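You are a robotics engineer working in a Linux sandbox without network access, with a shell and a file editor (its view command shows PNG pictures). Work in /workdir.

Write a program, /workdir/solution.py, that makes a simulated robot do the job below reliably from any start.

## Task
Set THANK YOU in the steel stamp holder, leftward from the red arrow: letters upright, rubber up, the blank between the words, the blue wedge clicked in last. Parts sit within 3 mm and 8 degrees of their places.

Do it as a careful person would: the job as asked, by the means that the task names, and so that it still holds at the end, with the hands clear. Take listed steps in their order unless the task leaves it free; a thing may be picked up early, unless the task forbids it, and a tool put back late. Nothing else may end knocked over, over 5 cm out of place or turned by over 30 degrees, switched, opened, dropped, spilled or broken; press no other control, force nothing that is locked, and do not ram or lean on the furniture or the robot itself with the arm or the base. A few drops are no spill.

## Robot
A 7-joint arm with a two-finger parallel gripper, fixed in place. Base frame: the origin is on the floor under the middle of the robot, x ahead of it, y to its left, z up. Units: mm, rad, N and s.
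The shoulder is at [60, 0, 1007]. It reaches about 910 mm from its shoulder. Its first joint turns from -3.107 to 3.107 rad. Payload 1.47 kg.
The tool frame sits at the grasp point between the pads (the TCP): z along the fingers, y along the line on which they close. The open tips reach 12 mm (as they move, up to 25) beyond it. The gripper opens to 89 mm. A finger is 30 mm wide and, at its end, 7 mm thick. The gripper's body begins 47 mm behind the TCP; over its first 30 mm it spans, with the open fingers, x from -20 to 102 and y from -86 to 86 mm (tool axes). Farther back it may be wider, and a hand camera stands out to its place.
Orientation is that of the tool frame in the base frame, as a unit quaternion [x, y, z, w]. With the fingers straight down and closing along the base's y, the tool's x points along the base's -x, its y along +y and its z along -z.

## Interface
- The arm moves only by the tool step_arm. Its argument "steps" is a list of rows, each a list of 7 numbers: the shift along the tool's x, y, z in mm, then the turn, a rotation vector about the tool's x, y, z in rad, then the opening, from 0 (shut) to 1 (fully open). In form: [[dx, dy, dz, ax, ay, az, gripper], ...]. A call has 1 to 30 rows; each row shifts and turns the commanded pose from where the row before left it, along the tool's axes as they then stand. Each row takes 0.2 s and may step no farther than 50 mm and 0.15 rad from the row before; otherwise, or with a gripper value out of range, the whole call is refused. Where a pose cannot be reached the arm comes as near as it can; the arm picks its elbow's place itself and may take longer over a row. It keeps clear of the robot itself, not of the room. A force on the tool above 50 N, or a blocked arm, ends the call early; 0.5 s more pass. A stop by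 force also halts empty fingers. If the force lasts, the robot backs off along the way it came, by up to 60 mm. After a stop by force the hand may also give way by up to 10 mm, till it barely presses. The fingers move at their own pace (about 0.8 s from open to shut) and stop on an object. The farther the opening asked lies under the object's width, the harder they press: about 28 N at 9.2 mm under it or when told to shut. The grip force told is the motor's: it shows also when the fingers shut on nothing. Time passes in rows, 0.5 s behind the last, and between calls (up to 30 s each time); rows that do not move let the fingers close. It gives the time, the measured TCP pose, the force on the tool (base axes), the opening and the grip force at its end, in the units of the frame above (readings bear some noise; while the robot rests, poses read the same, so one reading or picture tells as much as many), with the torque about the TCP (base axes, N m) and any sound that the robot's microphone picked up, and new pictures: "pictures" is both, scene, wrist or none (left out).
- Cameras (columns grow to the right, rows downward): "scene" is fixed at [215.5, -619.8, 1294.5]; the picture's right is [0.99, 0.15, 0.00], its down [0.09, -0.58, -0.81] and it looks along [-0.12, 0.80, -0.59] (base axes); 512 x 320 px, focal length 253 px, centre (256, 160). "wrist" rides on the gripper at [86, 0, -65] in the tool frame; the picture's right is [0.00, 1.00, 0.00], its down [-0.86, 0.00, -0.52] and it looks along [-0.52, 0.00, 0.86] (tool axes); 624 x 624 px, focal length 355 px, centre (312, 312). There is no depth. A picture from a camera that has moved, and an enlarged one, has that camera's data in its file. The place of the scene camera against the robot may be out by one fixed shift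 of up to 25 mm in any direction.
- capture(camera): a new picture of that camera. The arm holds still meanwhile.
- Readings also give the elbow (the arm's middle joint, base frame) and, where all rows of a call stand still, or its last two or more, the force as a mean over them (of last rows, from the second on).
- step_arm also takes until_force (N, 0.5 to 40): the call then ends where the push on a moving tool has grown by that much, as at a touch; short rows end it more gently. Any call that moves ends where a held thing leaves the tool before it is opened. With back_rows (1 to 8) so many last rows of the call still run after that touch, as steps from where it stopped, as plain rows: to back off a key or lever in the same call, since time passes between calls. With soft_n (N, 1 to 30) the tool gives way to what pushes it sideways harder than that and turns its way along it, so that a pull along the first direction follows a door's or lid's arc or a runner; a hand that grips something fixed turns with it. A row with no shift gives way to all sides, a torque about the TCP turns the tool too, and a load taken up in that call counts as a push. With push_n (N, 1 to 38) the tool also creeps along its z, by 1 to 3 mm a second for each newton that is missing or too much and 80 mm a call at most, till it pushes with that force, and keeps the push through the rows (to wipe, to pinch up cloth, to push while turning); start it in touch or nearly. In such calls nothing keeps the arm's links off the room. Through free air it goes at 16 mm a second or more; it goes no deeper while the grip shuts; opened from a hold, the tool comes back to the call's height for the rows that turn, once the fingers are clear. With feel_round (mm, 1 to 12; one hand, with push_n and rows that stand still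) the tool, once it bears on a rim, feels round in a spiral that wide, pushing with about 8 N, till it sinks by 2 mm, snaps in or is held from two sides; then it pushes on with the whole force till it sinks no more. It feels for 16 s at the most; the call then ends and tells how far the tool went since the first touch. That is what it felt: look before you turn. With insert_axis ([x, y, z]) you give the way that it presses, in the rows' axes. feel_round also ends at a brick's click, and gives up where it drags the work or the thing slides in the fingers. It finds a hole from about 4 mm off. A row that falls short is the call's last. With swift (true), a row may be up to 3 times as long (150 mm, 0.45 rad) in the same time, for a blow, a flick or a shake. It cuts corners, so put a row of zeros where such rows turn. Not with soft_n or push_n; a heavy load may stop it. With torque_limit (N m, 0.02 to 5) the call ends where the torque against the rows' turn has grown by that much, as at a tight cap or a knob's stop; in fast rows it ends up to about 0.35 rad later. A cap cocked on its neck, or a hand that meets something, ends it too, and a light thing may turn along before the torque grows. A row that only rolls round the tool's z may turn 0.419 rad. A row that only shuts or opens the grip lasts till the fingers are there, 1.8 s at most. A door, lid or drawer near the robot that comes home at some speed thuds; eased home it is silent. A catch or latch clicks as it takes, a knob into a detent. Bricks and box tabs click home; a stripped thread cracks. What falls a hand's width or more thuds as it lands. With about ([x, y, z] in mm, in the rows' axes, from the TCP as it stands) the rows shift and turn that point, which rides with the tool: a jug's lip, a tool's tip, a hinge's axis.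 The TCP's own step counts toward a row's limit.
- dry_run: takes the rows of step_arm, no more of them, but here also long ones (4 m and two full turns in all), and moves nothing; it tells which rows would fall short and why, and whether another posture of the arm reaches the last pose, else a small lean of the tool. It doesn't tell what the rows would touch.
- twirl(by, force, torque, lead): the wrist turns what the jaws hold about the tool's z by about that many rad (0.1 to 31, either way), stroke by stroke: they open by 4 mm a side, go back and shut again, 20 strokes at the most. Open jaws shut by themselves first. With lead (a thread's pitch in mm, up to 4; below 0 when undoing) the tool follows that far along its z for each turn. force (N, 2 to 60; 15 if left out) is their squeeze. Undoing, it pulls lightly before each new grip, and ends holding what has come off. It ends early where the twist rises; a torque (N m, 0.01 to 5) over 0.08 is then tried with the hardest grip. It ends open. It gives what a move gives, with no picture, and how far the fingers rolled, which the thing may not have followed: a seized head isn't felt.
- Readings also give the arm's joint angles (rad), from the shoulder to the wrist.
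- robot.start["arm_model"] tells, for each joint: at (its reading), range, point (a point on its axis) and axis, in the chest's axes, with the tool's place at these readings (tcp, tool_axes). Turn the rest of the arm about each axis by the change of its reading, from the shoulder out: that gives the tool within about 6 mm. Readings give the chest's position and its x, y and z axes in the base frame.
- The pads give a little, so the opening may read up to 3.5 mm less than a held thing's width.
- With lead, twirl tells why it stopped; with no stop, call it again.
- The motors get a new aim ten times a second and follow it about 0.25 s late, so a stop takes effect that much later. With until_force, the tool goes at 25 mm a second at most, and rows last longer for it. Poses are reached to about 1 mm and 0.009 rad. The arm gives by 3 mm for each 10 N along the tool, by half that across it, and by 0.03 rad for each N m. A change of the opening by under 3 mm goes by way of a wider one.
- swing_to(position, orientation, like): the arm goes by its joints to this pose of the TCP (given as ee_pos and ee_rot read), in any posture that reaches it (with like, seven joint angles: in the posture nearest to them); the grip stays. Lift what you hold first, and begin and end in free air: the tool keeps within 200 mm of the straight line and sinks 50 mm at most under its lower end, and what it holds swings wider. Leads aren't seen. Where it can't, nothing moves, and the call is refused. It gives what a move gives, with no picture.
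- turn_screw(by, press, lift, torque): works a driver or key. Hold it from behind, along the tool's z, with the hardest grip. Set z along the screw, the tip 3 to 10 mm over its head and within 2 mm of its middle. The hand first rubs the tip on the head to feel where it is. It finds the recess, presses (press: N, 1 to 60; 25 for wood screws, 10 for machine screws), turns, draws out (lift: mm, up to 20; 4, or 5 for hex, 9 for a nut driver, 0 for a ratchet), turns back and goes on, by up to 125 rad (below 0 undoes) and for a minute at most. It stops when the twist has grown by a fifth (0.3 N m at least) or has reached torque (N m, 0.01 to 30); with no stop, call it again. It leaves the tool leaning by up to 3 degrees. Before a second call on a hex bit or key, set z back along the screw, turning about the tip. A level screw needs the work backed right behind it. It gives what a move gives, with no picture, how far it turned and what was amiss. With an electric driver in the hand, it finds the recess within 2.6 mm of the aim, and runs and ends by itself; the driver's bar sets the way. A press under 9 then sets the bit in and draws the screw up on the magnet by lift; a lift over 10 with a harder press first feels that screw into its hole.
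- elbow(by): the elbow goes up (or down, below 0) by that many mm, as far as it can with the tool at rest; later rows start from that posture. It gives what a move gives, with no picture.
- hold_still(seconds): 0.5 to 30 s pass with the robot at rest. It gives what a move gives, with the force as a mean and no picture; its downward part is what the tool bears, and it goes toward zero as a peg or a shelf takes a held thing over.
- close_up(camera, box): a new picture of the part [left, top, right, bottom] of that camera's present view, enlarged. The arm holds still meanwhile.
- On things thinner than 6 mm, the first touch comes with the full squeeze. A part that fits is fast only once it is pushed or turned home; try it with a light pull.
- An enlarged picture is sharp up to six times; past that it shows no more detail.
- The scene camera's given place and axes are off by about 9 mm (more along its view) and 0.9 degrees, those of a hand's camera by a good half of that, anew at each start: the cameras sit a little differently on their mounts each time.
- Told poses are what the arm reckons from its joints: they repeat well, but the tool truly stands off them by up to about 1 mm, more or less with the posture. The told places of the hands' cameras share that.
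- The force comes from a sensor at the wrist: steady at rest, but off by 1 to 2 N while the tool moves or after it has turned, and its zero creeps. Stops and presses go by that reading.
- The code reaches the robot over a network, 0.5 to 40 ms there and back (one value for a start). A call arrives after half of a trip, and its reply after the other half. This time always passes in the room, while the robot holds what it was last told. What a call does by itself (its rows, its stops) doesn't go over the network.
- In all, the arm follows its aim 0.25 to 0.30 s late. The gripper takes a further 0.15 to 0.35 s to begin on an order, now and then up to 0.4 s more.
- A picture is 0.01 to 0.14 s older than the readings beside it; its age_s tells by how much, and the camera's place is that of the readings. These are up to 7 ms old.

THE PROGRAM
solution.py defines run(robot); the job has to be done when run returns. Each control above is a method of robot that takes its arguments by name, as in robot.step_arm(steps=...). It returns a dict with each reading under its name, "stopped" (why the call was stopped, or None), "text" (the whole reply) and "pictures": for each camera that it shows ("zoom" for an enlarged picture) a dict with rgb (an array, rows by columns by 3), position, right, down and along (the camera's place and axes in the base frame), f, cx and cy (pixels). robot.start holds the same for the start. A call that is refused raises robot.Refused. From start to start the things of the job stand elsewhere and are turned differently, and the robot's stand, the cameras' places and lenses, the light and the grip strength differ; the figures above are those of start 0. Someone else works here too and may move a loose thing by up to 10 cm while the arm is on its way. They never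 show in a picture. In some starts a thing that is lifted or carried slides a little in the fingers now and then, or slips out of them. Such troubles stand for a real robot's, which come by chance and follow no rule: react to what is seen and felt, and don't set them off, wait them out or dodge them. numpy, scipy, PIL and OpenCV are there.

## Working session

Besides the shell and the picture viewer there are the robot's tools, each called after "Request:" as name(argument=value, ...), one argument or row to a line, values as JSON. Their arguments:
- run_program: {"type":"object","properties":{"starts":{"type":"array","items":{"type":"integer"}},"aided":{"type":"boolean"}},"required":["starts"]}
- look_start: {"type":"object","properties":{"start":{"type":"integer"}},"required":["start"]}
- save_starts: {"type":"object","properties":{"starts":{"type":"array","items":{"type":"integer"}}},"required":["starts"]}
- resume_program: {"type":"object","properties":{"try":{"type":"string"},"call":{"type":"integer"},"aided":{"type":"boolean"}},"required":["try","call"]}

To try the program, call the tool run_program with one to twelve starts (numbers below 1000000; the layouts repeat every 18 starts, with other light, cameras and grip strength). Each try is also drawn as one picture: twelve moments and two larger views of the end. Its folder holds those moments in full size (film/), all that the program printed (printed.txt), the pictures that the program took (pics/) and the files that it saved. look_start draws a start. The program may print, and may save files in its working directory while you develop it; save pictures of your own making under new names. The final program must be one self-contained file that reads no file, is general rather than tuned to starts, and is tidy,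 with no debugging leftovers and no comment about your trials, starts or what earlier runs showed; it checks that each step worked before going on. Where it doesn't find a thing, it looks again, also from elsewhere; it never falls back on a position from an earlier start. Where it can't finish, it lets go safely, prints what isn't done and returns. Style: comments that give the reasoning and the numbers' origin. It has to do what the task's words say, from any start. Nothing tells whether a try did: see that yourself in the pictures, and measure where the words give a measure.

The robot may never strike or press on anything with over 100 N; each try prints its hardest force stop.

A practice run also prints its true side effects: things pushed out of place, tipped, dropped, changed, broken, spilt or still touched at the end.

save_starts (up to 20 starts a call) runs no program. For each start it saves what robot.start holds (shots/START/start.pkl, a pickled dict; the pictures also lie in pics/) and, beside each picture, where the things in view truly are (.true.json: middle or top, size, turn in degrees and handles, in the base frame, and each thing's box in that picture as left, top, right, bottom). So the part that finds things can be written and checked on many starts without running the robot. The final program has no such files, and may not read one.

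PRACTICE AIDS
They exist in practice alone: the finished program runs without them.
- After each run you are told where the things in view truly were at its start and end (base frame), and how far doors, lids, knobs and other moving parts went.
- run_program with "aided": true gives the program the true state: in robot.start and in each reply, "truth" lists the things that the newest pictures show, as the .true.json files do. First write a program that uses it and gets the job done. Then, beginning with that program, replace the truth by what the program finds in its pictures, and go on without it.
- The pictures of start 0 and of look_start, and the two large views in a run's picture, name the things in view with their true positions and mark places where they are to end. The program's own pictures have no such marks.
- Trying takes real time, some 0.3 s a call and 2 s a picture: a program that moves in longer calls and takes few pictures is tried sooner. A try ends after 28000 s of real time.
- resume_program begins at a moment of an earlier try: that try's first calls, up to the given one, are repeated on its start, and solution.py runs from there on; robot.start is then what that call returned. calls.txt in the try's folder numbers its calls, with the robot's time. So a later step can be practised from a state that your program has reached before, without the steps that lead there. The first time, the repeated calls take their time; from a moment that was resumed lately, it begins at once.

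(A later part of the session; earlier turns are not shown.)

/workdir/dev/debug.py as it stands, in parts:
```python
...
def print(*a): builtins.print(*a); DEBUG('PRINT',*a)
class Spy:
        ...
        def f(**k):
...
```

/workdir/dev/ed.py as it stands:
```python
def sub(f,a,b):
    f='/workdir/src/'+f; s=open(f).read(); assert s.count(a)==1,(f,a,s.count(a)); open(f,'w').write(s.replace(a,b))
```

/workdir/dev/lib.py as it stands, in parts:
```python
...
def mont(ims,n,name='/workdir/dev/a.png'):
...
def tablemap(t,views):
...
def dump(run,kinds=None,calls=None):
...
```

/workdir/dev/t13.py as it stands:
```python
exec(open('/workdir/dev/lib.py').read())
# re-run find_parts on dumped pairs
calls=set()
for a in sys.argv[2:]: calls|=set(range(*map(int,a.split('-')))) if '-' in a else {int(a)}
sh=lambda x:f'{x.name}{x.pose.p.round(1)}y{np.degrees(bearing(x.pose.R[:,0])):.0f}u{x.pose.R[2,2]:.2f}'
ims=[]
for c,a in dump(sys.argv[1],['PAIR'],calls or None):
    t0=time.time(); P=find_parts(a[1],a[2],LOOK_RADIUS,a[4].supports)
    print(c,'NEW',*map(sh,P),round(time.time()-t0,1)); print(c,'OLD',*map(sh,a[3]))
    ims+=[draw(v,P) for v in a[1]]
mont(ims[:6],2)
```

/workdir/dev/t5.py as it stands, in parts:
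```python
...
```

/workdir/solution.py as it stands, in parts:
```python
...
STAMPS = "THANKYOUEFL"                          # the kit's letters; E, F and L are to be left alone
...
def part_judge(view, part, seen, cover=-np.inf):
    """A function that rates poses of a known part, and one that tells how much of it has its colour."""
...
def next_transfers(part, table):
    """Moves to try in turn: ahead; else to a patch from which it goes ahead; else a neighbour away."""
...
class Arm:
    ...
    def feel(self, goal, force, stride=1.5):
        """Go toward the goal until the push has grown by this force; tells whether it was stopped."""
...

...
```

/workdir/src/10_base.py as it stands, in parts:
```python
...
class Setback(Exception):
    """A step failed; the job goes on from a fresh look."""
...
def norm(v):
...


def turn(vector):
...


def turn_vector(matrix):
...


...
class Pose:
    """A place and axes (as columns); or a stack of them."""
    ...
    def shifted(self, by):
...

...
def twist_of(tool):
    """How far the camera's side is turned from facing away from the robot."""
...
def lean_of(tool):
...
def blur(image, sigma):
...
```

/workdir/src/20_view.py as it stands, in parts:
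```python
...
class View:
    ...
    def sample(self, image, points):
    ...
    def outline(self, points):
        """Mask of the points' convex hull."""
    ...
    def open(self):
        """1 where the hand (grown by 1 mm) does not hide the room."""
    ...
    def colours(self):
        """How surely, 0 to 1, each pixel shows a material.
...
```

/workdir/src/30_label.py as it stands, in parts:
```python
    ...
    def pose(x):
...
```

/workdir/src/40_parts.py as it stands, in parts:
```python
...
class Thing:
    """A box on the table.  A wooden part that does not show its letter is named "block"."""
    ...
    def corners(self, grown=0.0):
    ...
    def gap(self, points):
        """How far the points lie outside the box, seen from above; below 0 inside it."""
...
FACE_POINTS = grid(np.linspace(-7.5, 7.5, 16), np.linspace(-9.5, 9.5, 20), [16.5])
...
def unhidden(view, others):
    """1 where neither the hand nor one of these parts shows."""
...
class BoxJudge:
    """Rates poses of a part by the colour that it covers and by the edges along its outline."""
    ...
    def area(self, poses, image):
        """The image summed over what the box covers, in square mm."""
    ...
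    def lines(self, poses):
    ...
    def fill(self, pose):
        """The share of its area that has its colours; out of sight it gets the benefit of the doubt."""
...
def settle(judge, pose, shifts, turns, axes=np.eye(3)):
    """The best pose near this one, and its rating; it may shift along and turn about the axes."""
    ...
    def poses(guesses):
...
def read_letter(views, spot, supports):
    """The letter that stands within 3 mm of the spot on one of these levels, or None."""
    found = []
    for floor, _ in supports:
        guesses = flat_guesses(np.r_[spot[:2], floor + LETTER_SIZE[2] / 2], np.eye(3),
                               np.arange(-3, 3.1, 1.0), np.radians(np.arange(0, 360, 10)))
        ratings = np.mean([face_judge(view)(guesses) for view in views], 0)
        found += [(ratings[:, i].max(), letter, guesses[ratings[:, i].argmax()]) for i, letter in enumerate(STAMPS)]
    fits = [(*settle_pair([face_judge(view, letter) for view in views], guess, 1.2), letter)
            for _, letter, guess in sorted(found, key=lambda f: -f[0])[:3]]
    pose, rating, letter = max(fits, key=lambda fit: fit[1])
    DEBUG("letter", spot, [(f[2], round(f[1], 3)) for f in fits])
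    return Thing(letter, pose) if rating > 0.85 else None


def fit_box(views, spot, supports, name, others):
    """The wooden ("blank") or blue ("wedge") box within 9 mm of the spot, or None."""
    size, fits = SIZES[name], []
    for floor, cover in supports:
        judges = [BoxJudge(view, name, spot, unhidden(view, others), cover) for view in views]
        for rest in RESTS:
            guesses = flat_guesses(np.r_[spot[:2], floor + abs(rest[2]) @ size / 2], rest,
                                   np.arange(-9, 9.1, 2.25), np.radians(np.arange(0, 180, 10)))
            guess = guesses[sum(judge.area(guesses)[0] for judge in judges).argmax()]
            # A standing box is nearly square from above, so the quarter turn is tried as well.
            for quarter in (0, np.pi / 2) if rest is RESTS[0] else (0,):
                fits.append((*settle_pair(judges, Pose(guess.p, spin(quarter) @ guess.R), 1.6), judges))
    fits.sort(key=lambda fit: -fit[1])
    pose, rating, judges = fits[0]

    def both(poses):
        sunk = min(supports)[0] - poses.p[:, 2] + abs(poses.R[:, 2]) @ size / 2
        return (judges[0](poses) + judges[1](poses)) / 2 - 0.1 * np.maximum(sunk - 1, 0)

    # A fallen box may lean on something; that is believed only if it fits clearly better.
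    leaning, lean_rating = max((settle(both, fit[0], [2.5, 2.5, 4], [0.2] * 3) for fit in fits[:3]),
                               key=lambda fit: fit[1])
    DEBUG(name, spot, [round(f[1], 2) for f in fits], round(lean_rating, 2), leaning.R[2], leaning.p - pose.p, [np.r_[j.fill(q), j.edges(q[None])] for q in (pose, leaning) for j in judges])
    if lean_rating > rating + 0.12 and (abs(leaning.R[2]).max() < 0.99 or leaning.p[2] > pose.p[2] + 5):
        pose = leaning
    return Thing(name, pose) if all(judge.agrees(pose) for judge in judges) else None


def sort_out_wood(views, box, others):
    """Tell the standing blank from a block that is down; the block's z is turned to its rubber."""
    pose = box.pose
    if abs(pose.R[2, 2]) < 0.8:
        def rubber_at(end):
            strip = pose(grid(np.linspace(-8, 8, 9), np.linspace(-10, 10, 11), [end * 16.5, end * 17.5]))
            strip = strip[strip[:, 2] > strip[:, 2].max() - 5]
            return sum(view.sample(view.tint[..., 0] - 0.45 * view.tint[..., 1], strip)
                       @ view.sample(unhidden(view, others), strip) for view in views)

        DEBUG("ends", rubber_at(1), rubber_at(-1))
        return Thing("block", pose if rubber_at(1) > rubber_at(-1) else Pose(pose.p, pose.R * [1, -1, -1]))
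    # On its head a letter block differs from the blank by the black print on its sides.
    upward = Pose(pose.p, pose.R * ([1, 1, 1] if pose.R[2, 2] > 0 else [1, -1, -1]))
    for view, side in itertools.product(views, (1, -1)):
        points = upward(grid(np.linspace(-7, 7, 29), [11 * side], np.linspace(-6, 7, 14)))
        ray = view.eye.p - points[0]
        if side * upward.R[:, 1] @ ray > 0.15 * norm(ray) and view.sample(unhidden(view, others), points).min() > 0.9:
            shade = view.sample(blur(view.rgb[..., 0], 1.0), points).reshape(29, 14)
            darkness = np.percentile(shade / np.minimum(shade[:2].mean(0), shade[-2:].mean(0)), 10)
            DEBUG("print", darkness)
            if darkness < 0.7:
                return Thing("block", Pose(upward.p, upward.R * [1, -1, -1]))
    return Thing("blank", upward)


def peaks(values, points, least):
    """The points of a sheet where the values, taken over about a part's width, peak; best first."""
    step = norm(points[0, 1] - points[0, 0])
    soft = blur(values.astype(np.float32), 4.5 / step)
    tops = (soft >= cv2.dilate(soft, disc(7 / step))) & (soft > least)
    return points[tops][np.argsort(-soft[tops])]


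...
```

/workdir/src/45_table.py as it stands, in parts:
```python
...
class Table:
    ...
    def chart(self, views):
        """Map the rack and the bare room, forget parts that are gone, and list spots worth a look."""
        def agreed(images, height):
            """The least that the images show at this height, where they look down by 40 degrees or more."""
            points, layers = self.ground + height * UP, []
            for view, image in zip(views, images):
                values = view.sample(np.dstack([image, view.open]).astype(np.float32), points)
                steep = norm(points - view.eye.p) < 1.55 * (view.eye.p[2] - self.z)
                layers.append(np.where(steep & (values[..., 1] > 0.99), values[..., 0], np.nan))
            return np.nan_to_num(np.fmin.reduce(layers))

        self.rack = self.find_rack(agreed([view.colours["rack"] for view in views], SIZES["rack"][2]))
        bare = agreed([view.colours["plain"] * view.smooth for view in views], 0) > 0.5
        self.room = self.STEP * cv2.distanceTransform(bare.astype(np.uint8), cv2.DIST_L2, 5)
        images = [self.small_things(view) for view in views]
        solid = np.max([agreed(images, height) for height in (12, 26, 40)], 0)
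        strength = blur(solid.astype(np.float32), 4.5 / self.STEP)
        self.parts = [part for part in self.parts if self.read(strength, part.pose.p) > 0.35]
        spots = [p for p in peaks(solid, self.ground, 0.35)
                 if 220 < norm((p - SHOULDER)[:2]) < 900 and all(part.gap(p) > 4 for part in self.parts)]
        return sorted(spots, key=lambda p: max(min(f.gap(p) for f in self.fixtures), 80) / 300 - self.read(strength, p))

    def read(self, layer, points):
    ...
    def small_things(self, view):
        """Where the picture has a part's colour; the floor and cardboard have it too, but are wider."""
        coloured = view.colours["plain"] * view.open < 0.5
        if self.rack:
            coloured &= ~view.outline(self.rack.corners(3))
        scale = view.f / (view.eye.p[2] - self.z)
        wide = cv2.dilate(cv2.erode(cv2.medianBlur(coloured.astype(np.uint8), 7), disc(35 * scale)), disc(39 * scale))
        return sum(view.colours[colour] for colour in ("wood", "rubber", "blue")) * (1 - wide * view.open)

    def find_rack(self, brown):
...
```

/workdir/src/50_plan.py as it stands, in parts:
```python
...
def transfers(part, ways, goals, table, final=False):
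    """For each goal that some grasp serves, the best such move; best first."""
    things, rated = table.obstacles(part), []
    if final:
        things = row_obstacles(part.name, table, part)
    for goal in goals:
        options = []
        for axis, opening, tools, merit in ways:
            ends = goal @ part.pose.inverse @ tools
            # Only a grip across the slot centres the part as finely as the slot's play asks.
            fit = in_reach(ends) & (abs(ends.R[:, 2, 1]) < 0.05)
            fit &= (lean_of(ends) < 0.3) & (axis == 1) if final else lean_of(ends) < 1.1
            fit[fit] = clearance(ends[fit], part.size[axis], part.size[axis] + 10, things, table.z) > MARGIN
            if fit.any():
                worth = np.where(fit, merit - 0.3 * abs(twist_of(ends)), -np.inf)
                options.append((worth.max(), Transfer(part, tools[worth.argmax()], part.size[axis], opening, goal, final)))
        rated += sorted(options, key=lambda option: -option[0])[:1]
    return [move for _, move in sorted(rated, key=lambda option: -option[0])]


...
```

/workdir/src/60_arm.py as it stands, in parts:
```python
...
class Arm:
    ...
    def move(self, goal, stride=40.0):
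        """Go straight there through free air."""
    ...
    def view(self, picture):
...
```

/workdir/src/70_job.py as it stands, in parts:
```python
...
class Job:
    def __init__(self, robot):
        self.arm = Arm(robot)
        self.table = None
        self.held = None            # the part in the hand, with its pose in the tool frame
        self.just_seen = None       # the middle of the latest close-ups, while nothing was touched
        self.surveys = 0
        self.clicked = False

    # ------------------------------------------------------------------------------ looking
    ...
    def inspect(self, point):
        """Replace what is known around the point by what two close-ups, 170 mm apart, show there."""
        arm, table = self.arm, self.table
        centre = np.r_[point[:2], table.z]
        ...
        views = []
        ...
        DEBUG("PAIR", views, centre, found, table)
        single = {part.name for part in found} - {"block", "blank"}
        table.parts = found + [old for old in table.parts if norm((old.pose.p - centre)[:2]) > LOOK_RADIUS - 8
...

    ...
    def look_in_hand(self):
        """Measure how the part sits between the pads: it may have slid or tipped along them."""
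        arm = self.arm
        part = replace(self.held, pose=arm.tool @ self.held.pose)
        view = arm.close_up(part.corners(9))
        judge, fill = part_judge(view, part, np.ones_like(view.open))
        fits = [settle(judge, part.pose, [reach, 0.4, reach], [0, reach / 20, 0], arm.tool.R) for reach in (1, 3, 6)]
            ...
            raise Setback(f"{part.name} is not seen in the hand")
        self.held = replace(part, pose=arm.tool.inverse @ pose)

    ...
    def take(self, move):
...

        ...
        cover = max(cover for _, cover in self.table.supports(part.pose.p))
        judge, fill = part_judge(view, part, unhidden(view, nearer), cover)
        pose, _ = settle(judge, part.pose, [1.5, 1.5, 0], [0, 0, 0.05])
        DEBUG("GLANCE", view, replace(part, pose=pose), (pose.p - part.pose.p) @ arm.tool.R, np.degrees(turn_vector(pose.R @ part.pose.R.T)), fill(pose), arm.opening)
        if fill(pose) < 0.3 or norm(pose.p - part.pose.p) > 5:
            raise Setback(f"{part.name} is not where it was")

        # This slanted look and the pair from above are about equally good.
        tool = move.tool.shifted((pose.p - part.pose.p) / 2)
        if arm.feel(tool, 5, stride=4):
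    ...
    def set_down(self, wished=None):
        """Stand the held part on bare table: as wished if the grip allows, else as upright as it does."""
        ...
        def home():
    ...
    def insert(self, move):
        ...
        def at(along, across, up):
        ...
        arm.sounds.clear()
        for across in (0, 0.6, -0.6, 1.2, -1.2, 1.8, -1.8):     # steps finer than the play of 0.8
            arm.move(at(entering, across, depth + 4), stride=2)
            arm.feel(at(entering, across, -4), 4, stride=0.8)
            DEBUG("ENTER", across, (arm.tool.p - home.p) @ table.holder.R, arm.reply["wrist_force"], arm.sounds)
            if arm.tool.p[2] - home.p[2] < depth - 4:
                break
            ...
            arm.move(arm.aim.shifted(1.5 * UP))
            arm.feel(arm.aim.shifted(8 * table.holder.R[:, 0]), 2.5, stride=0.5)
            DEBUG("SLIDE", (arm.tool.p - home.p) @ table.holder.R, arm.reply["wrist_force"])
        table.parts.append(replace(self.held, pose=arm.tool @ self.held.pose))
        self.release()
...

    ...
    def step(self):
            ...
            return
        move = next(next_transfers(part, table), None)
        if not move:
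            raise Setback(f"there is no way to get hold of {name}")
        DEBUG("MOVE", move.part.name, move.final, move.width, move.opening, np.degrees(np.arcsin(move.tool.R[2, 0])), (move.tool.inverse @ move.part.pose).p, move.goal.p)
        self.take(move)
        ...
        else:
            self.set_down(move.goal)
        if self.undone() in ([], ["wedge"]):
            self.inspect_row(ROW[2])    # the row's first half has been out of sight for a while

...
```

```bash
cd /workdir && python - <<'EOF'
exec(open('dev/ed.py').read())
sub('40_parts.py','judge.area(guesses)[0] for','judge.area(guesses, judge.vote) for')
EOF
python dev/t13.py 012_start6 33 49 53 188 192 165 | sed 's/  */ /g;s/array//g'; python dev/t5.py 009_start7 009_start3 011_start6 011_start8 > /tmp/t5.txt; grep -v "^ " /tmp/t5.txt | awk '{printf "%s%s", $0, (/^--/ ? "\n" : " | ")}' | sed 's/  */ /g'; grep -v "letter" /tmp/t5.txt | grep "^ " | sed 's/  */ /g;s/array//g';  grep "letter" /tmp/t5.txt | grep -o "\[('.', [0-9.]*" | tr -d "[('\n,"
```

```text
 letter [775.79 58.35 758.2 ] [('K', 0.955), ('A', 0.704), ('Y', 0.733)]
 letter [802.79 92.35 758.2 ] [('N', 0.955), ('A', 0.728), ('Y', 0.72)]
 wedge [815.79 128.35 758.2 ] [2.21, 1.52, 1.23, 0.7] 2.2 [-1. -0. 0.] [ 0.28 0.13 -0.98] [([1. , 0.81]), ([1. , 0.8]), ([0.99, 0.85]), ([0.99, 0.83])]
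33 NEW K[776.1 57.7 775.2]y-133u1.00 N[802.9 92.7 775.2]y141u1.00 wedge[816.8 128. 765.2]y138u0.00 1.3
33 OLD K[776.1 57.7 775.2]y-133u1.00 N[802.9 92.7 775.2]y141u1.00 wedge[816.8 127.9 765.2]y138u0.00
 blank [580.45 83.69 758.2 ] [1.62, 1.0, 0.96, 0.96] 1.54 [ 0.01 -0.01 1. ] [-0.24 -0.12 1.02] [([0.96, 0.64]), ([1. , 0.67]), ([0.98, 0.64]), ([1. , 0.73])]
 print 0.9734819
 blank [567.45 29.69 758.2 ] [0.16, 0.1, 0.03, -0.42] 0.79 [0.03 0.99 0.14] [ 8.95 -4.92 9.13] [([0.37, 0.09]), ([0.86, 0.06]), ([0.46, 0.57]), ([0.84, 0.12])]
 blank [526.45 66.69 758.2 ] [0.38, 0.25, 0.1, 0.03] 0.85 [ 0.38 -0.24 0.89] [ 2.5 -4.15 29.45] [([0.58, 0.14]), ([0.7 , 0.23]), ([0.62, 0.6 ]), ([0.8 , 0.18])]
49 NEW blank[581.4 84.8 774.2]y47u1.00 2.7
49 OLD blank[581.3 84.8 774.2]y47u1.00
 blank [853.12 277.35 758.2 ] [0.98, 0.9, 0.89, 0.84] 1.19 [-0.95 -0.27 -0.16] [-2.88 -1.33 2.26] [([0.63, 0.54]), ([0.67, 0.51]), ([0.73, 0.71]), ([0.74, 0.62])]
 blank [834.12 290.35 758.2 ] [1.03, 1.01, 0.97, 0.95] 1.17 [-0.99 -0.01 0.14] [-3.95 10.62 1.97] [([0.79, 0.55]), ([0.66, 0.53]), ([0.7 , 0.67]), ([0.7 , 0.63])]
 blank [811.12 292.35 758.2 ] [0.91, 0.88, 0.82, 0.58] 1.05 [-0.98 0.04 -0.2 ] [ 0.98 -1.05 3.87] [([0.67, 0.53]), ([0.64, 0.51]), ([0.64, 0.67]), ([0.69, 0.64])]
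 blank [818.12 310.35 758.2 ] [0.77, 0.74, 0.74, 0.71] 1.16 [-0.99 -0.01 0.14] [ 7.63 -1.33 4. ] [([0.66, 0.53]), ([0.6, 0.4]), ([0.71, 0.67]), ([0.7 , 0.63])]
 blank [840.12 317.35 758.2 ] [1.04, 0.93, 0.83, 0.82] 1.17 [-0.99 -0. 0.14] [1.07 0.05 3.95] [([0.71, 0.47]), ([0.68, 0.41]), ([0.71, 0.67]), ([0.7 , 0.62])]
53 NEW 4.4
53 OLD wedge[814.5 253.3 752.6]y92u0.17 block[863.9 279.2 759.2]y-148u-0.01
 letter [536.48 374.64 758.2 ] [('H', 0.97), ('N', 0.767), ('Y', 0.675)]
 letter [546.48 364.64 758.2 ] [('T', 0.971), ('Y', 0.696), ('L', 0.618)]
 letter [520.48 390.64 758.2 ] [('A', 0.969), ('Y', 0.812), ('K', 0.582)]
165 NEW H[535.2 377.2 781.2]y-45u1.00 T[548.4 363.8 781.2]y-46u1.00 A[520.6 391.8 781.2]y-45u1.00 0.8
165 OLD H[535.2 377.2 781.2]y135u1.00 T[548.4 363.8 781.2]y-46u1.00 A[520.6 391.8 781.2]y-45u1.00
188 NEW 0.1
188 OLD wedge[780.1 320.5 755.3]y-143u-0.08 block[805.9 326.4 767.3]y25u0.08 block[860.2 280.9 762.3]y-110u-0.28
 letter [802.45 90.69 758.2 ] [('H', 0.672), ('N', 0.857), ('A', 0.637)]
 wedge [813.45 125.69 758.2 ] [2.06, 1.56, 1.22, 0.13] 2.01 [-1. 0.01 -0.01] [-1.39 -0.32 6.35] [([0.92, 0.51]), ([0.91, 0.43]), ([0.98, 0.75]), ([0.94, 0.76])]
192 NEW N[802.6 90.1 775.2]y141u1.00 wedge[816.6 125.2 765.2]y139u0.00 1.1
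192 OLD N[802.6 90.1 775.2]y141u1.00 wedge[816.6 125.2 765.2]y139u0.00
K K [ 0.04 -0.91 -0.08] -0.3 0 | Y Y [ 0.48 -1.12 -0.08] -0.3 0 | -- ['K', 'Y'] 0.4
wedge wedge [ 0.36 -0.14 -0.08] 0.1 0 | -- ['wedge'] 0.8
U U [ 0.54 -0.8 -0.08] -0.1 0 | -- ['U'] 0.2
O O [ 0.56 -1.42 -0.08] 0.4 0 | A A [ 0.67 -0.21 -0.08] -0.6 0 | N N [ 0.43 -1.35 0.32] 0.2 0 | blank blank [ 0.38 -0.95 -0.08] 179.7 0 | -- ['A', 'N', 'blank', 'O'] 1.2
L L [ 0.15 -1.1 0.32] -0.0 0 | -- ['L'] 0.3
block H [ 1.36 -1.89 -0.08] 0.2 90 | -- ['H'] 0.8
T T [ 0.45 -0.72 -0.08] -0.2 0 | -- ['T'] 0.2
T T [-0.12 0.11 -0.4 ] 0.3 0 | -- ['T'] 0.3
O O [ 0.22 0.49 -0.4 ] 0.3 0 | K K [ 0.02 0.73 -0.4 ] -0.1 0 | blank blank [-0.65 0.2 -0.4 ] -0.2 0 | -- ['K', 'blank', 'O'] 1.4
wedge wedge [-0.2 0.08 -0. ] -179.9 0 | -- ['wedge'] 1.2
A A [-0.11 0.16 -0.4 ] -0.1 0 | block H [ 0.25 1.37 -0.4 ] -66.1 90 | -- ['H', 'A'] 1.1
N N [-0.85 0.76 -0.4 ] -0.3 0 | block H [ 0.13 1.67 -0.4 ] -66.0 90 | block F [-1.13 -0.37 -1. ] -179.0 0 | -- ['N'] 2.5
L L [-0.34 0.7 -0. ] 0.1 0 | -- ['L'] 0.6
Y Y [-1.15 0.73 -0.4 ] -0.5 0 | -- ['Y'] 0.3
U U [-0.72 0.11 -0.4 ] -0.0 0 | -- ['U'] 0.3
U U [ 0.05 -0.19 -2.54] -1.1 0 | Y Y [ 0.3 -0.03 -2.54] -1.0 0 | -- ['Y', 'U'] 0.4
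K K [ 0.36 -1.05 -2.54] -0.9 0 | N N [ 0.32 -1.22 -2.54] -0.9 0 | -- ['N', 'K'] 0.4
blank blank [-0.22 0.01 -2.54] -1.0 0 | -- ['blank'] 2.5
N N [-0.03 0.79 -2.54] -0.8 0 | wedge wedge [ 0.87 0.9 -2.54] 103.1 90 | -- ['N', 'wedge'] 1.1
L L [ 0.87 -0.57 -2.14] -0.7 0 | -- ['L'] 0.3
A A [ 1.02 -0.85 -2.54] -0.8 0 | T T [ 0.8 -0.33 -2.54] -1.1 0 | H H [ 0.01 -0.8 -2.54] 179.4 0 | -- ['T', 'H', 'A'] 0.8
O O [ 0.99 -0.56 -2.54] -0.7 0 | -- ['O'] 0.3
blank blank [ 0.85 0.87 -0.65] 179.2 0 | -- ['blank'] 0.9
N N [ 0.82 0.12 -0.65] -180.0 0 | -- ['N'] 0.2
A A [ 0.77 -0.35 -0.65] -0.4 0 | -- ['A'] 0.2
wedge wedge [ 1.03 -0.26 -0.65] 1.2 0 | -- ['wedge'] 0.8
A A [ 0.63 -0.52 -0.65] -0.5 0 | U U [ 0.42 0.32 -0.65] 0.0 0 | -- ['A', 'U'] 0.4
Y Y [ 1.03 0.63 -1.25] -0.7 0 | -- ['Y'] 0.3
O O [ 1.01 0.7 -0.25] 0.6 0 | L L [ 0.85 0.6 -0.25] 0.1 0 | -- ['O', 'L'] 0.5
K K [-0.04 0.97 -0.65] -0.4 0 | block T [ 1.15 -0.45 -0.65] 0.3 90 | -- ['T', 'K'] 0.9
H H [ 0.67 0.23 -0.65] 0.1 0 | -- ['H'] 0.3
 wedge [720. -40. 759.92] [1.49, 1.0, 0.38, -4.08] 1.49 [-0.03 0. 1. ] [-0.3 -0.49 2.02] [([0.91, 0.74]), ([0.9 , 0.75]), ([0.91, 0.78]), ([0.94, 0.83])]
 blank [504. 36. 759.92] [1.59, 1.22, 1.01, 0.85] 1.55 [0. 0. 1.] [-0.17 -0.09 2.1 ] [([0.93, 0.65]), ([0.91, 0.68]), ([0.95, 0.7 ]), ([0.95, 0.76])]
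 print 1.0241674
 blank [530. 278. 759.92] [1.95, 1.54, 1.41, 1.35] 1.94 [-1. -0.04 -0.04] [ 0.21 -0.38 1.77] [([0.96, 0.78]), ([1. , 0.78]), ([0.98, 0.78]), ([0.98, 0.8 ])]
 ends 20.72473 2.7061982
 blank [806. 81. 759.6] [1.58, 1.3, 1.29, 1.02] 1.57 [0. 0. 1.] [-0.17 -0.02 1.43] [([0.98, 0.71]), ([0.99, 0.7 ]), ([0.98, 0.73]), ([0.99, 0.74])]
 print 1.0199504
 print 0.97795343
 wedge [689. 87. 759.6] [1.59, 1.44, 1.39, 1.09, 1.04, 0.99, 0.81, 0.48] 1.59 [-0.02 0.04 1. ] [-0.04 -0.45 -0.18] [([1. , 0.84]), ([0.96, 0.89]), ([1. , 0.86]), ([0.98, 0.89])]
 blank [527. 79. 759.6] [1.93, 1.59, 1.26, 1.19] 1.93 [-1. -0.01 0.02] [-0.04 0.05 0.79] [([1. , 0.8]), ([0.97, 0.78]), ([1. , 0.82]), ([0.97, 0.78])]
 ends 2.6630328 22.940144
 blank [526. 79. 759.6] [2.03, 1.7, 1.38, 1.2] 2.01 [-1. -0.01 0.01] [ 0.02 -0.44 -0.44] [([0.98, 0.76]), ([0.97, 0.74]), ([0.99, 0.75]), ([0.98, 0.77])]
 ends 2.351365 19.08996
 blank [502. 178. 759.6] [1.08, 1.0, 0.84, 0.8, 0.77, 0.74, 0.69, 0.64] 1.09 [-0. -0.04 1. ] [ 0.15 0.08 -0.54] [([0.99, 0.68]), ([1. , 0.74]), ([0.96, 0.75]), ([1. , 0.76])]
 print 0.5416206
 blank [580. 84. 757.46] [1.56, 1.15, 1.09, 1.02] 1.35 [-0.02 0.03 1. ] [ 0.64 -1.17 2.45] [([0.92, 0.46]), ([0.94, 0.54]), ([0.95, 0.68]), ([0.84, 0.52])]
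 print 0.9816966
 blank [532. 62. 757.46] [0.75, -0.42, -0.9, -0.96] 0.8 [-0.97 0.2 0.15] [ 2.25 -1.48 3.39] [([0.5 , 0.27]), ([0.73, 0.25]), ([0.51, 0.58]), ([0.75, 0.33])]
 blank [553. 39. 757.46] [0.26, -0.63, -0.69, -0.74] 0.73 [-0.95 -0.3 0.06] [-2.72 -1.66 2.9 ] [([0.51, 0.08]), ([0.86, 0.14]), ([0.61, 0.27]), ([0.81, 0.09])]
 wedge [817. 129. 757.46] [2.16, 1.41, 0.75, 0.31] 2.13 [-1. -0.03 0. ] [ 0.85 -0.48 -0.68] [([1. , 0.61]), ([1. , 0.65]), ([1. , 0.84]), ([1. , 0.74])]
 blank [753. -88. 759.35] [1.47, 1.1, 1.03, 0.95] 1.48 [0. 0. 1.] [ 0.07 -0. -0.96] [([0.93, 0.65]), ([0.95, 0.72]), ([0.93, 0.67]), ([0.94, 0.74])]
 print 1.0022545
 wedge [843. 45. 759.35] [1.56, 0.64, 0.57, -3.86] 1.56 [-0.02 0. 1. ] [-0.09 -0.36 0.59] [([0.93, 0.79]), ([0.93, 0.78]), ([0.93, 0.78]), ([0.95, 0.82])]
 blank [530. 220. 759.35] [1.93, 1.59, 1.36, 1.14] 1.93 [-1. -0. -0.03] [ 0.21 -0.28 1.01] [([0.95, 0.77]), ([0.99, 0.8 ]), ([0.94, 0.77]), ([0.98, 0.8 ])]
 ends 17.631186 2.1694672
K 0.982Y 0.987U 0.978O 0.975A 0.973N 0.972L 0.991T 0.983T 0.99O 0.985K 0.982A 0.982F 0.787N 0.979L 0.992Y 0.989U 0.986U 0.976Y 0.979K 0.956N 0.953N 0.905L 0.951A 0.961T 0.968H 0.963O 0.954N 0.977A 0.984A 0.983U 0.987Y 0.984O 0.989L 0.988K 0.987H 0.982
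```

```bash
cd /workdir && python - <<'EOF'
exec(open('dev/ed.py').read())
sub('40_parts.py','return Thing(letter, pose) if rating > 0.85 else None','return Thing(letter, pose) if rating > 0.8 else None       # a true letter rates 0.86 to 0.99')
sub('40_parts.py','''    # On its head a letter block differs from the blank by the black print on its sides.
    upward = Pose(pose.p, pose.R * ([1, 1, 1] if pose.R[2, 2] > 0 else [1, -1, -1]))
''','''    upward = Pose(pose.p, pose.R * ([1, 1, 1] if pose.R[2, 2] > 0 else [1, -1, -1]))
    if max(view.sample(view.colours["wood"], upward(FACE_POINTS)).mean() for view in views) < 0.6:
        return Thing("block", upward)
    # On its head a letter block differs from the blank by the black print on its sides.
''')
sub('45_table.py','''        return sorted(spots, key=lambda p: max(min(f.gap(p) for f in self.fixtures), 80) / 300 - self.read(strength, p))
''','''        # The likeliest spots lie near the holder or the rack, with these or bare table around them.
        away = np.min([fixture.gap(self.ground) for fixture in self.fixtures], 0).astype(np.float32)
        tidy = blur((bare | (away < 5)).astype(np.float32), 35 / self.STEP)
        promise = np.minimum(strength, 0.7) + np.minimum(tidy, 0.6) - np.maximum(away, 120) / 400
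        return sorted(spots, key=lambda p: -self.read(promise, p))
''')
sub('45_table.py','''        coloured = view.colours["plain"] * view.open < 0.5
        if self.rack:
            coloured &= ~view.outline(self.rack.corners(3))
''','''        off_rack = ~view.outline(self.rack.corners(3)) if self.rack else True
        coloured = (view.colours["plain"] * view.open < 0.5) & off_rack
''')
sub('45_table.py','''        return sum(view.colours[colour] for colour in ("wood", "rubber", "blue")) * (1 - wide * view.open)
''','''        # From afar a letter's wood and rubber blend into the rack's colour.
        colour = sum(view.colours[name] for name in ("wood", "rubber", "blue")) + view.colours["rack"] * off_rack
        return colour * (1 - wide * view.open)
''')
EOF
cat > dev/t14.py <<'EOF'
exec(open('/workdir/dev/lib.py').read())
ims=[]
for run in sys.argv[1:]:
  for c,a in dump(run,['MAP']):
    t=a[1]; t.parts=[]; t0=time.time(); S=t.chart(a[2]); print(c,len(S),time.time()-t0); t.spots=S[:40]
    im=np.ascontiguousarray(tablemap(t,a[2])); 
    im=cv2.resize(im,None,fx=1.3,fy=1.3)
    for i,p in enumerate(S[:25]):
        q=(p-t.ground[0,0])[:2]/2; cv2.putText(im,str(i),(int(q[0]*1.3+10),int((720-q[1])*1.3)),0,.45,(255,0,0),1)
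    ims.append(im)
    if len(ims)%2==0: break
mont(ims,2)
EOF
python dev/t14.py 012_start6
```

```text
     rack [657.99 189.27   2.35] 2.4200306
29 49 1.5891706943511963
     rack [657.2  191.4    2.35] 2.4388762
184 42 1.8795299530029297
```

View /workdir/dev/a.png

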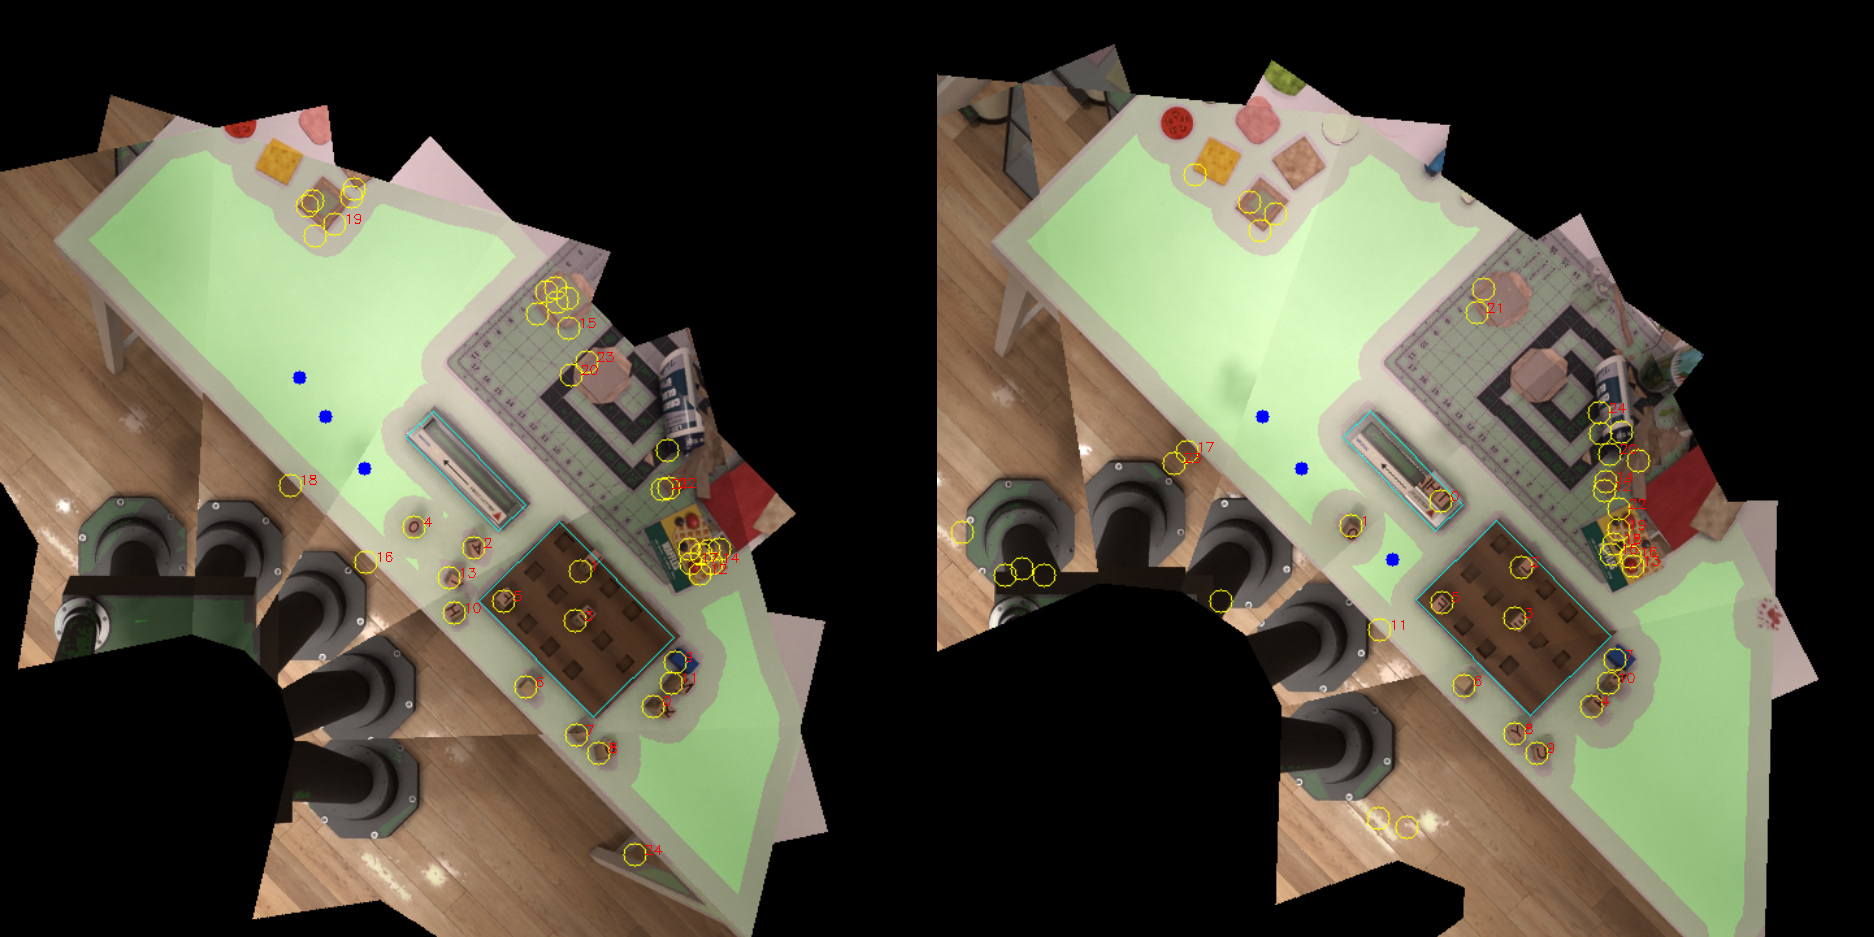

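```bash
cd /workdir && python - <<'EOF'
exec(open('dev/ed.py').read())
sub('40_parts.py','''def peaks(values''','''def refit_held(view, part):
    """The held part's pose, as it may have slid or tipped along the pads; None if it is not seen."""
    judge = BoxJudge(view, part.name, part.pose.p, np.ones_like(view.open))
    axes = view.tool.R

    def likely(poses):
        # One picture tells depth and pitch only to 2 mm and 3 degrees, so the known pose is favoured.
        change = norm(((poses.p - part.pose.p) @ axes)[:, ::2]) ** 2 + 450 * ((poses.R - part.pose.R) ** 2).sum((1, 2))
        return judge.lines(poses) - 0.03 * np.log1p(change)

    # Colour finds it from afar, but reads too small in the fingers' shade; lines have the last word.
    starts = [settle(judge, part.pose, [reach, 0.4, reach], [0, reach / 20, 0], axes)[0] for reach in (1, 3, 6)]
    fits = [settle(likely, start, [1, 0.3, 1], [0, 0.03, 0], axes) for start in [part.pose, *starts]]
    pose, _ = max(fits, key=lambda fit: fit[1] + judge.fill(fit[0]))
    DEBUG("fits", [(round(f[1], 2), round(judge.fill(f[0]), 2)) for f in fits])
    return pose if judge.fill(pose) > 0.6 else None


def peaks(values''')
s=open('src/70_job.py').read()
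a=s.index('        judge, fill = part_judge(view, part, np.ones_like'); b=s.index('        self.held = replace(part, pose=arm.tool.inverse @ pose)')
s=s[:a]+'''        pose = refit_held(view, part)
        DEBUG("HAND", view, replace(part, pose=pose or part.pose), pose and [(pose.p - part.pose.p) @ arm.tool.R, np.degrees(turn_vector(pose.R @ part.pose.R.T) @ arm.tool.R)[1]], arm.opening)
        if not pose:
            raise Setback(f"{part.name} is not seen in the hand")
'''+s[b:]
open('src/70_job.py','w').write(s)
sub('70_job.py','''        """Measure how the part sits between the pads: it may have slid or tipped along them."""
''','')
sub('70_job.py','''        judge, fill = part_judge(view, part, unhidden(view, nearer), cover)
''','''        judge = BoxJudge(view, part.name, part.pose.p, unhidden(view, nearer), cover)
''')
sub('70_job.py','''fill(pose), arm.opening)
        if fill(pose) < 0.3 or''','''judge.fill(pose), arm.opening)
        if judge.fill(pose) < 0.55 or''')
sub('70_job.py','''        # This slanted look and the pair from above are about equally good.
        tool = move.tool.shifted((pose.p - part.pose.p) / 2)''','''        # This look is from half as far as the pair from above, and from the very posture of the grasp.
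        tool = move.tool.shifted(0.75 * (pose.p - part.pose.p))''')
sub('50_plan.py','merit - 0.3 * abs(twist_of(ends)), -np.inf)','merit - 0.3 * abs(twist_of(ends)) - 3 * lean_of(ends) ** 2, -np.inf)')
EOF
cat > dev/t15.py <<'EOF'
exec(open('/workdir/dev/lib.py').read())
exp={92:([-2.34,-0.21,1.51],1.13),124:([-1.23,.47,2.45],1.5),152:([-4.54,-.34,4.61],4.22)}
def DEBUG(*a): pass
for c,a in dump('012_start6',['HAND']):
    v,part=a[1],a[2]; T=v.tool.R
    e=Pose(part.pose.p-T@exp[c][0],turn(-np.radians(exp[c][1])*T[:,1])@part.pose.R)
    for d,r in [((0,0,0),0),((0,0,-2),0),((0,0,-4),0),((0,0,-8),0),((3,0,0),0),((-3,0,0),0),((3,0,-3),0),((0,0,-2),5),((0,0,-2),-5),((2,0,-3),12),((-2,0,-3),-12)]:
        t0=time.time(); p=refit_held(v,replace(part,pose=Pose(e.p+T@d,turn(np.radians(r)*T[:,1])@e.R)))
        print(c,d,r,(p.p-e.p)@T,np.degrees(turn_vector(p.R@e.R.T)@T)[1].round(1),round(time.time()-t0,1))
EOF
python dev/t15.py
```

```text
92 (0, 0, 0) 0 [-0.04 -0.22  0.02] -0.1 0.5
92 (0, 0, -2) 0 [ 0.54 -0.3  -1.09] -1.2 0.4
92 (0, 0, -4) 0 [ 0.67 -0.31 -1.2 ] -1.6 0.4
92 (0, 0, -8) 0 [-2.44 -0.23  3.04] 3.7 0.4
92 (3, 0, 0) 0 [ 0.95 -0.3  -1.31] -1.4 0.4
92 (-3, 0, 0) 0 [-1.56 -0.13  1.25] 0.8 0.4
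92 (3, 0, -3) 0 [ 1.74 -0.31 -1.97] -1.4 0.4
92 (0, 0, -2) 5 [-0.2 -0.2  0.3] 1.7 0.4
92 (0, 0, -2) -5 [ 0.56 -0.3  -1.24] -2.9 0.4
92 (2, 0, -3) 12 [ 0.35 -0.32 -0.88] -1.4 0.4
92 (-2, 0, -3) -12 [ 0.09 -0.3  -0.72] -1.9 0.4
124 (0, 0, 0) 0 [0.31 0.48 1.01] 1.7 0.4
124 (0, 0, -2) 0 [0.47 0.48 0.92] 2.0 0.4
124 (0, 0, -4) 0 [0.36 0.49 1.04] 2.1 0.4
124 (0, 0, -8) 0 [0.23 0.49 1.17] 2.0 0.4
124 (3, 0, 0) 0 [0.79 0.48 0.64] 2.1 0.4
124 (-3, 0, 0) 0 [-0.31  0.51  1.62] 1.7 0.4
124 (3, 0, -3) 0 [ 2.28  0.36 -1.5 ] 0.9 0.5
124 (0, 0, -2) 5 [0.47 0.5  0.96] 2.2 0.5
124 (0, 0, -2) -5 [0.21 0.49 1.16] 1.9 0.5
124 (2, 0, -3) 12 [0.46 0.5  1.  ] 2.3 0.4
124 (-2, 0, -3) -12 [0.02 0.5  1.34] 1.9 0.5
152 (0, 0, 0) 0 [ 0.02 -0.35  0.25] 0.2 0.5
152 (0, 0, -2) 0 [ 0.45 -0.36 -0.18] 0.1 0.4
152 (0, 0, -4) 0 [-0.58 -0.41  0.96] 1.0 0.4
152 (0, 0, -8) 0 [-1.59 -0.44  1.99] 1.6 0.4
152 (3, 0, 0) 0 [ 0.86 -0.36 -0.32] 0.4 0.4
152 (-3, 0, 0) 0 [-1.65 -0.42  1.86] 1.0 0.4
152 (3, 0, -3) 0 [-0.13 -0.39  0.56] 0.7 0.4
152 (0, 0, -2) 5 [-0.7  -0.42  1.19] 1.6 0.3
152 (0, 0, -2) -5 [-0.67 -0.4   0.96] 0.6 0.4
152 (2, 0, -3) 12 [-1.08 -0.41  1.57] 1.8 0.4
152 (-2, 0, -3) -12 [-1.29 -0.42  1.58] 1.0 0.4
```

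```bash
cd /workdir && python - <<'EOF'
exec(open('dev/ed.py').read())
sub('70_job.py','''        for across in (0, 0.6, -0.6, 1.2, -1.2, 1.8, -1.8):     # steps finer than the play of 0.8
            arm.move(at(entering, across, depth + 4), stride=2)
            arm.feel(at(entering, across, -4), 4, stride=0.8)''','''        # At 8 N the rounded edges lead a part in from about 1 mm off, so steps of 0.8 miss nothing.
        for across in (0, 0.8, -0.8, 1.6, -1.6, 2.4, -2.4):
            arm.move(at(entering, across, depth + 5), stride=2)
            arm.feel(at(entering, across, -7), 8, stride=0.8)''')
sub('70_job.py','if arm.tool.p[2] - home.p[2] < depth - 4:','if arm.tool.p[2] - home.p[2] < depth / 2:')
sub('70_job.py','''            arm.feel(arm.aim.shifted(8 * table.holder.R[:, 0]), 2.5, stride=0.5)
            DEBUG("SLIDE", (arm.tool.p - home.p) @ table.holder.R, arm.reply["wrist_force"])
''','''            tight = arm.aim.shifted(7.5 * table.holder.R[:, 0])
            for force in (3, 4.5):      # the sensor's drift or the slot's wall may end the first push early
                arm.feel(tight, force, stride=0.5)
                DEBUG("SLIDE", (arm.tool.p - home.p) @ table.holder.R, arm.reply["stopped"] is not None)
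                if norm(arm.tool.p - tight.p) < 4:
                    break
''')
sub('70_job.py','''        move = next(next_transfers(part, table), None)
        if not move:
            raise Setback(f"there is no way to get hold of {name}")
''','''        # A move that has failed twice gives way to the next best.
        moves = list(itertools.islice(next_transfers(part, table), 1 + self.failures // 2))
        if not moves:
            raise Setback(f"there is no way to get hold of {name}")
        move = moves[self.failures // 2 % len(moves)]
        self.failures += 1
''')
sub('70_job.py','''            self.set_down(move.goal)
        if self''','''            self.set_down(move.goal)
        self.failures = 0
        if self''')
sub('70_job.py','''        self.surveys = 0
''','''        self.surveys = 0
        self.failures = 0           # moves begun since one was last brought to its end
''')
sub('70_job.py','single = {part.name for part in found} - {"block", "blank"}','single = {part.name for part in found} & set(STAMPS)')
EOF
cat src/*.py dev/debug.py > solution.py; python -m pyflakes solution.py 2>&1 | head
```

```text
python3.13: No module named pyflakes
```

Request:
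run_program(
  starts=[6,7],
  aided=true,
)

```text
start 6: the program ran to its end; ended at 1280 s after 981 calls; force stops 0; side effects: none; picture: runs/015_start6/film.png
truly, at the start (base frame, mm): letter t block middle [468.0, 251.0, 777.0], turned -119.0 degrees; letter h block middle [472.0, 197.0, 777.0], turned -57.0 degrees; letter a block middle [498.0, 300.0, 777.0], turned -165.0 degrees; letter n block middle [803.0, 93.0, 777.0], turned -38.0 degrees; letter k block middle [776.0, 58.0, 777.0], turned -132.0 degrees; blank stamp block middle [581.0, 85.0, 776.0], turned 48.0 degrees; letter y block middle [658.0, 13.0, 777.0], turned 36.0 degrees; letter o block middle [407.0, 331.0, 777.0], turned 150.0 degrees; letter u block middle [693.0, -16.0, 777.0], turned 12.0 degrees; blue wedge middle [816.0, 128.0, 767.0], turned 35.0 degrees; letter f block middle [546.0, 215.0, 785.0], turned -45.0 degrees; letter e block middle [658.0, 191.0, 785.0], turned -45.0 degrees; letter stamp rack middle [658.0, 191.0, 767.0], turned -45.0 degrees; letter l block middle [667.0, 269.0, 785.0], turned -45.0 degrees; steel stamp holder middle [488.0, 417.0, 769.0], turned -45.0 degrees
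truly, at the end (base frame, mm): letter t block middle [548.0, 365.0, 783.0], turned -45.0 degrees; letter h block middle [536.0, 377.0, 783.0], turned -46.0 degrees; letter a block middle [523.0, 390.0, 783.0], turned -45.0 degrees; letter n block middle [803.0, 93.0, 777.0], turned -38.0 degrees; letter k block middle [776.0, 58.0, 777.0], turned -132.0 degrees; blank stamp block middle [581.0, 85.0, 776.0], turned 48.0 degrees; letter y block middle [658.0, 13.0, 777.0], turned 36.0 degrees; letter o block middle [407.0, 331.0, 777.0], turned 150.0 degrees; letter u block middle [693.0, -16.0, 777.0], turned 12.0 degrees; blue wedge middle [816.0, 128.0, 767.0], turned 35.0 degrees
truly, parts that move: inner tile bottom flap turns from 180 (shut) to 0 (open) degrees: 12.1 at the start, 12.1 to 12.1 on the way, 12.1 at the end; inner tile left flap turns from 180 (shut) to 0 (open) degrees: 16.1 at the start, 16.1 to 16.1 on the way, 16.1 at the end; outer tile bottom flap turns from 180 (shut) to 0 (open) degrees: 10.1 at the start, 10.1 to 10.1 on the way, 10.1 at the end; inner tile right flap turns from 180 (shut) to 0 (open) degrees: 28.1 at the start, 28.1 to 28.1 on the way, 28.1 at the end; outer tile left flap turns from 180 (shut) to 0 (open) degrees: 9.1 at the start, 9.1 to 9.1 on the way, 9.1 at the end; outer tile right flap turns from 180 (shut) to 0 (open) degrees: 14.1 at the start, 14.1 to 14.1 on the way, 14.1 at the end; inner tile top flap turns from 180 (shut) to 0 (open) degrees: 34 at the start, 34 to 34 on the way, 34 at the end
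Looking again: T is not found.
Looking again: a move fell short (out of reach).
Looking again: a move fell short (out of reach).
Looking again: a move fell short (out of reach).
Looking again: a move fell short (out of reach).
Looking again: a move fell short (out of reach).
Looking again: a move fell short (out of reach).
Looking again: a move fell short (out of reach).
Looking again: a move fell short (out of reach).
Looking again: a move fell short (out of reach).
Looking again: a move fell short (out of reach).
Looking again: a move fell short (out of reach).
Looking again: a move fell short (out of reach).
Looking again: a move fell short (out of reach).
Looking again: a move fell short (out of reach).
Not finished: too many steps failed.  Not set: T, A, N, K, blank, Y, O, U, wedge.

start 7: the program ran to its end; ended at 9 s after 6 calls; force stops 0; side effects: none; picture: runs/015_start7/film.png
truly, at the start (base frame, mm): letter t block middle [432.0, 239.0, 777.0], turned -157.0 degrees; letter h block middle [528.0, 281.0, 769.0], turned 129.0 degrees; letter a block middle [471.0, 69.0, 777.0], turned 23.0 degrees; letter n block middle [543.0, 77.0, 785.0], turned -45.0 degrees; letter k block middle [590.0, -55.0, 777.0], turned 92.0 degrees; blank stamp block middle [504.0, 37.0, 776.0], turned -42.0 degrees; letter y block middle [650.0, -69.0, 777.0], turned 129.0 degrees; letter o block middle [535.0, -10.0, 777.0], turned -29.0 degrees; letter u block middle [735.0, 42.0, 777.0], turned -159.0 degrees; blue wedge middle [720.0, -40.0, 778.0], turned 79.0 degrees; steel stamp holder middle [417.0, 347.0, 769.0], turned -45.0 degrees; letter f block middle [475.0, 144.0, 785.0], turned -45.0 degrees
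truly, at the end (base frame, mm): letter t block middle [432.0, 239.0, 777.0], turned -157.0 degrees; letter h block middle [528.0, 281.0, 769.0], turned 129.0 degrees; letter a block middle [471.0, 69.0, 777.0], turned 23.0 degrees; letter n block middle [543.0, 77.0, 785.0], turned -45.0 degrees; letter k block middle [590.0, -55.0, 777.0], turned 92.0 degrees; blank stamp block middle [504.0, 37.0, 776.0], turned -42.0 degrees; letter y block middle [650.0, -69.0, 777.0], turned 129.0 degrees; letter o block middle [535.0, -10.0, 777.0], turned -29.0 degrees; letter u block middle [735.0, 42.0, 777.0], turned -159.0 degrees; blue wedge middle [720.0, -40.0, 778.0], turned 79.0 degrees
truly, parts that move: inner tile bottom flap turns from 180 (shut) to 0 (open) degrees: 12.1 at the start, 12.1 to 12.1 on the way, 12.1 at the end; outer tile bottom flap turns from 180 (shut) to 0 (open) degrees: 10.1 at the start, 10.1 to 10.1 on the way, 10.1 at the end
Not finished: a move fell short (out of reach).  Not set: T, H, A, N, K, blank, Y, O, U, wedge.
```

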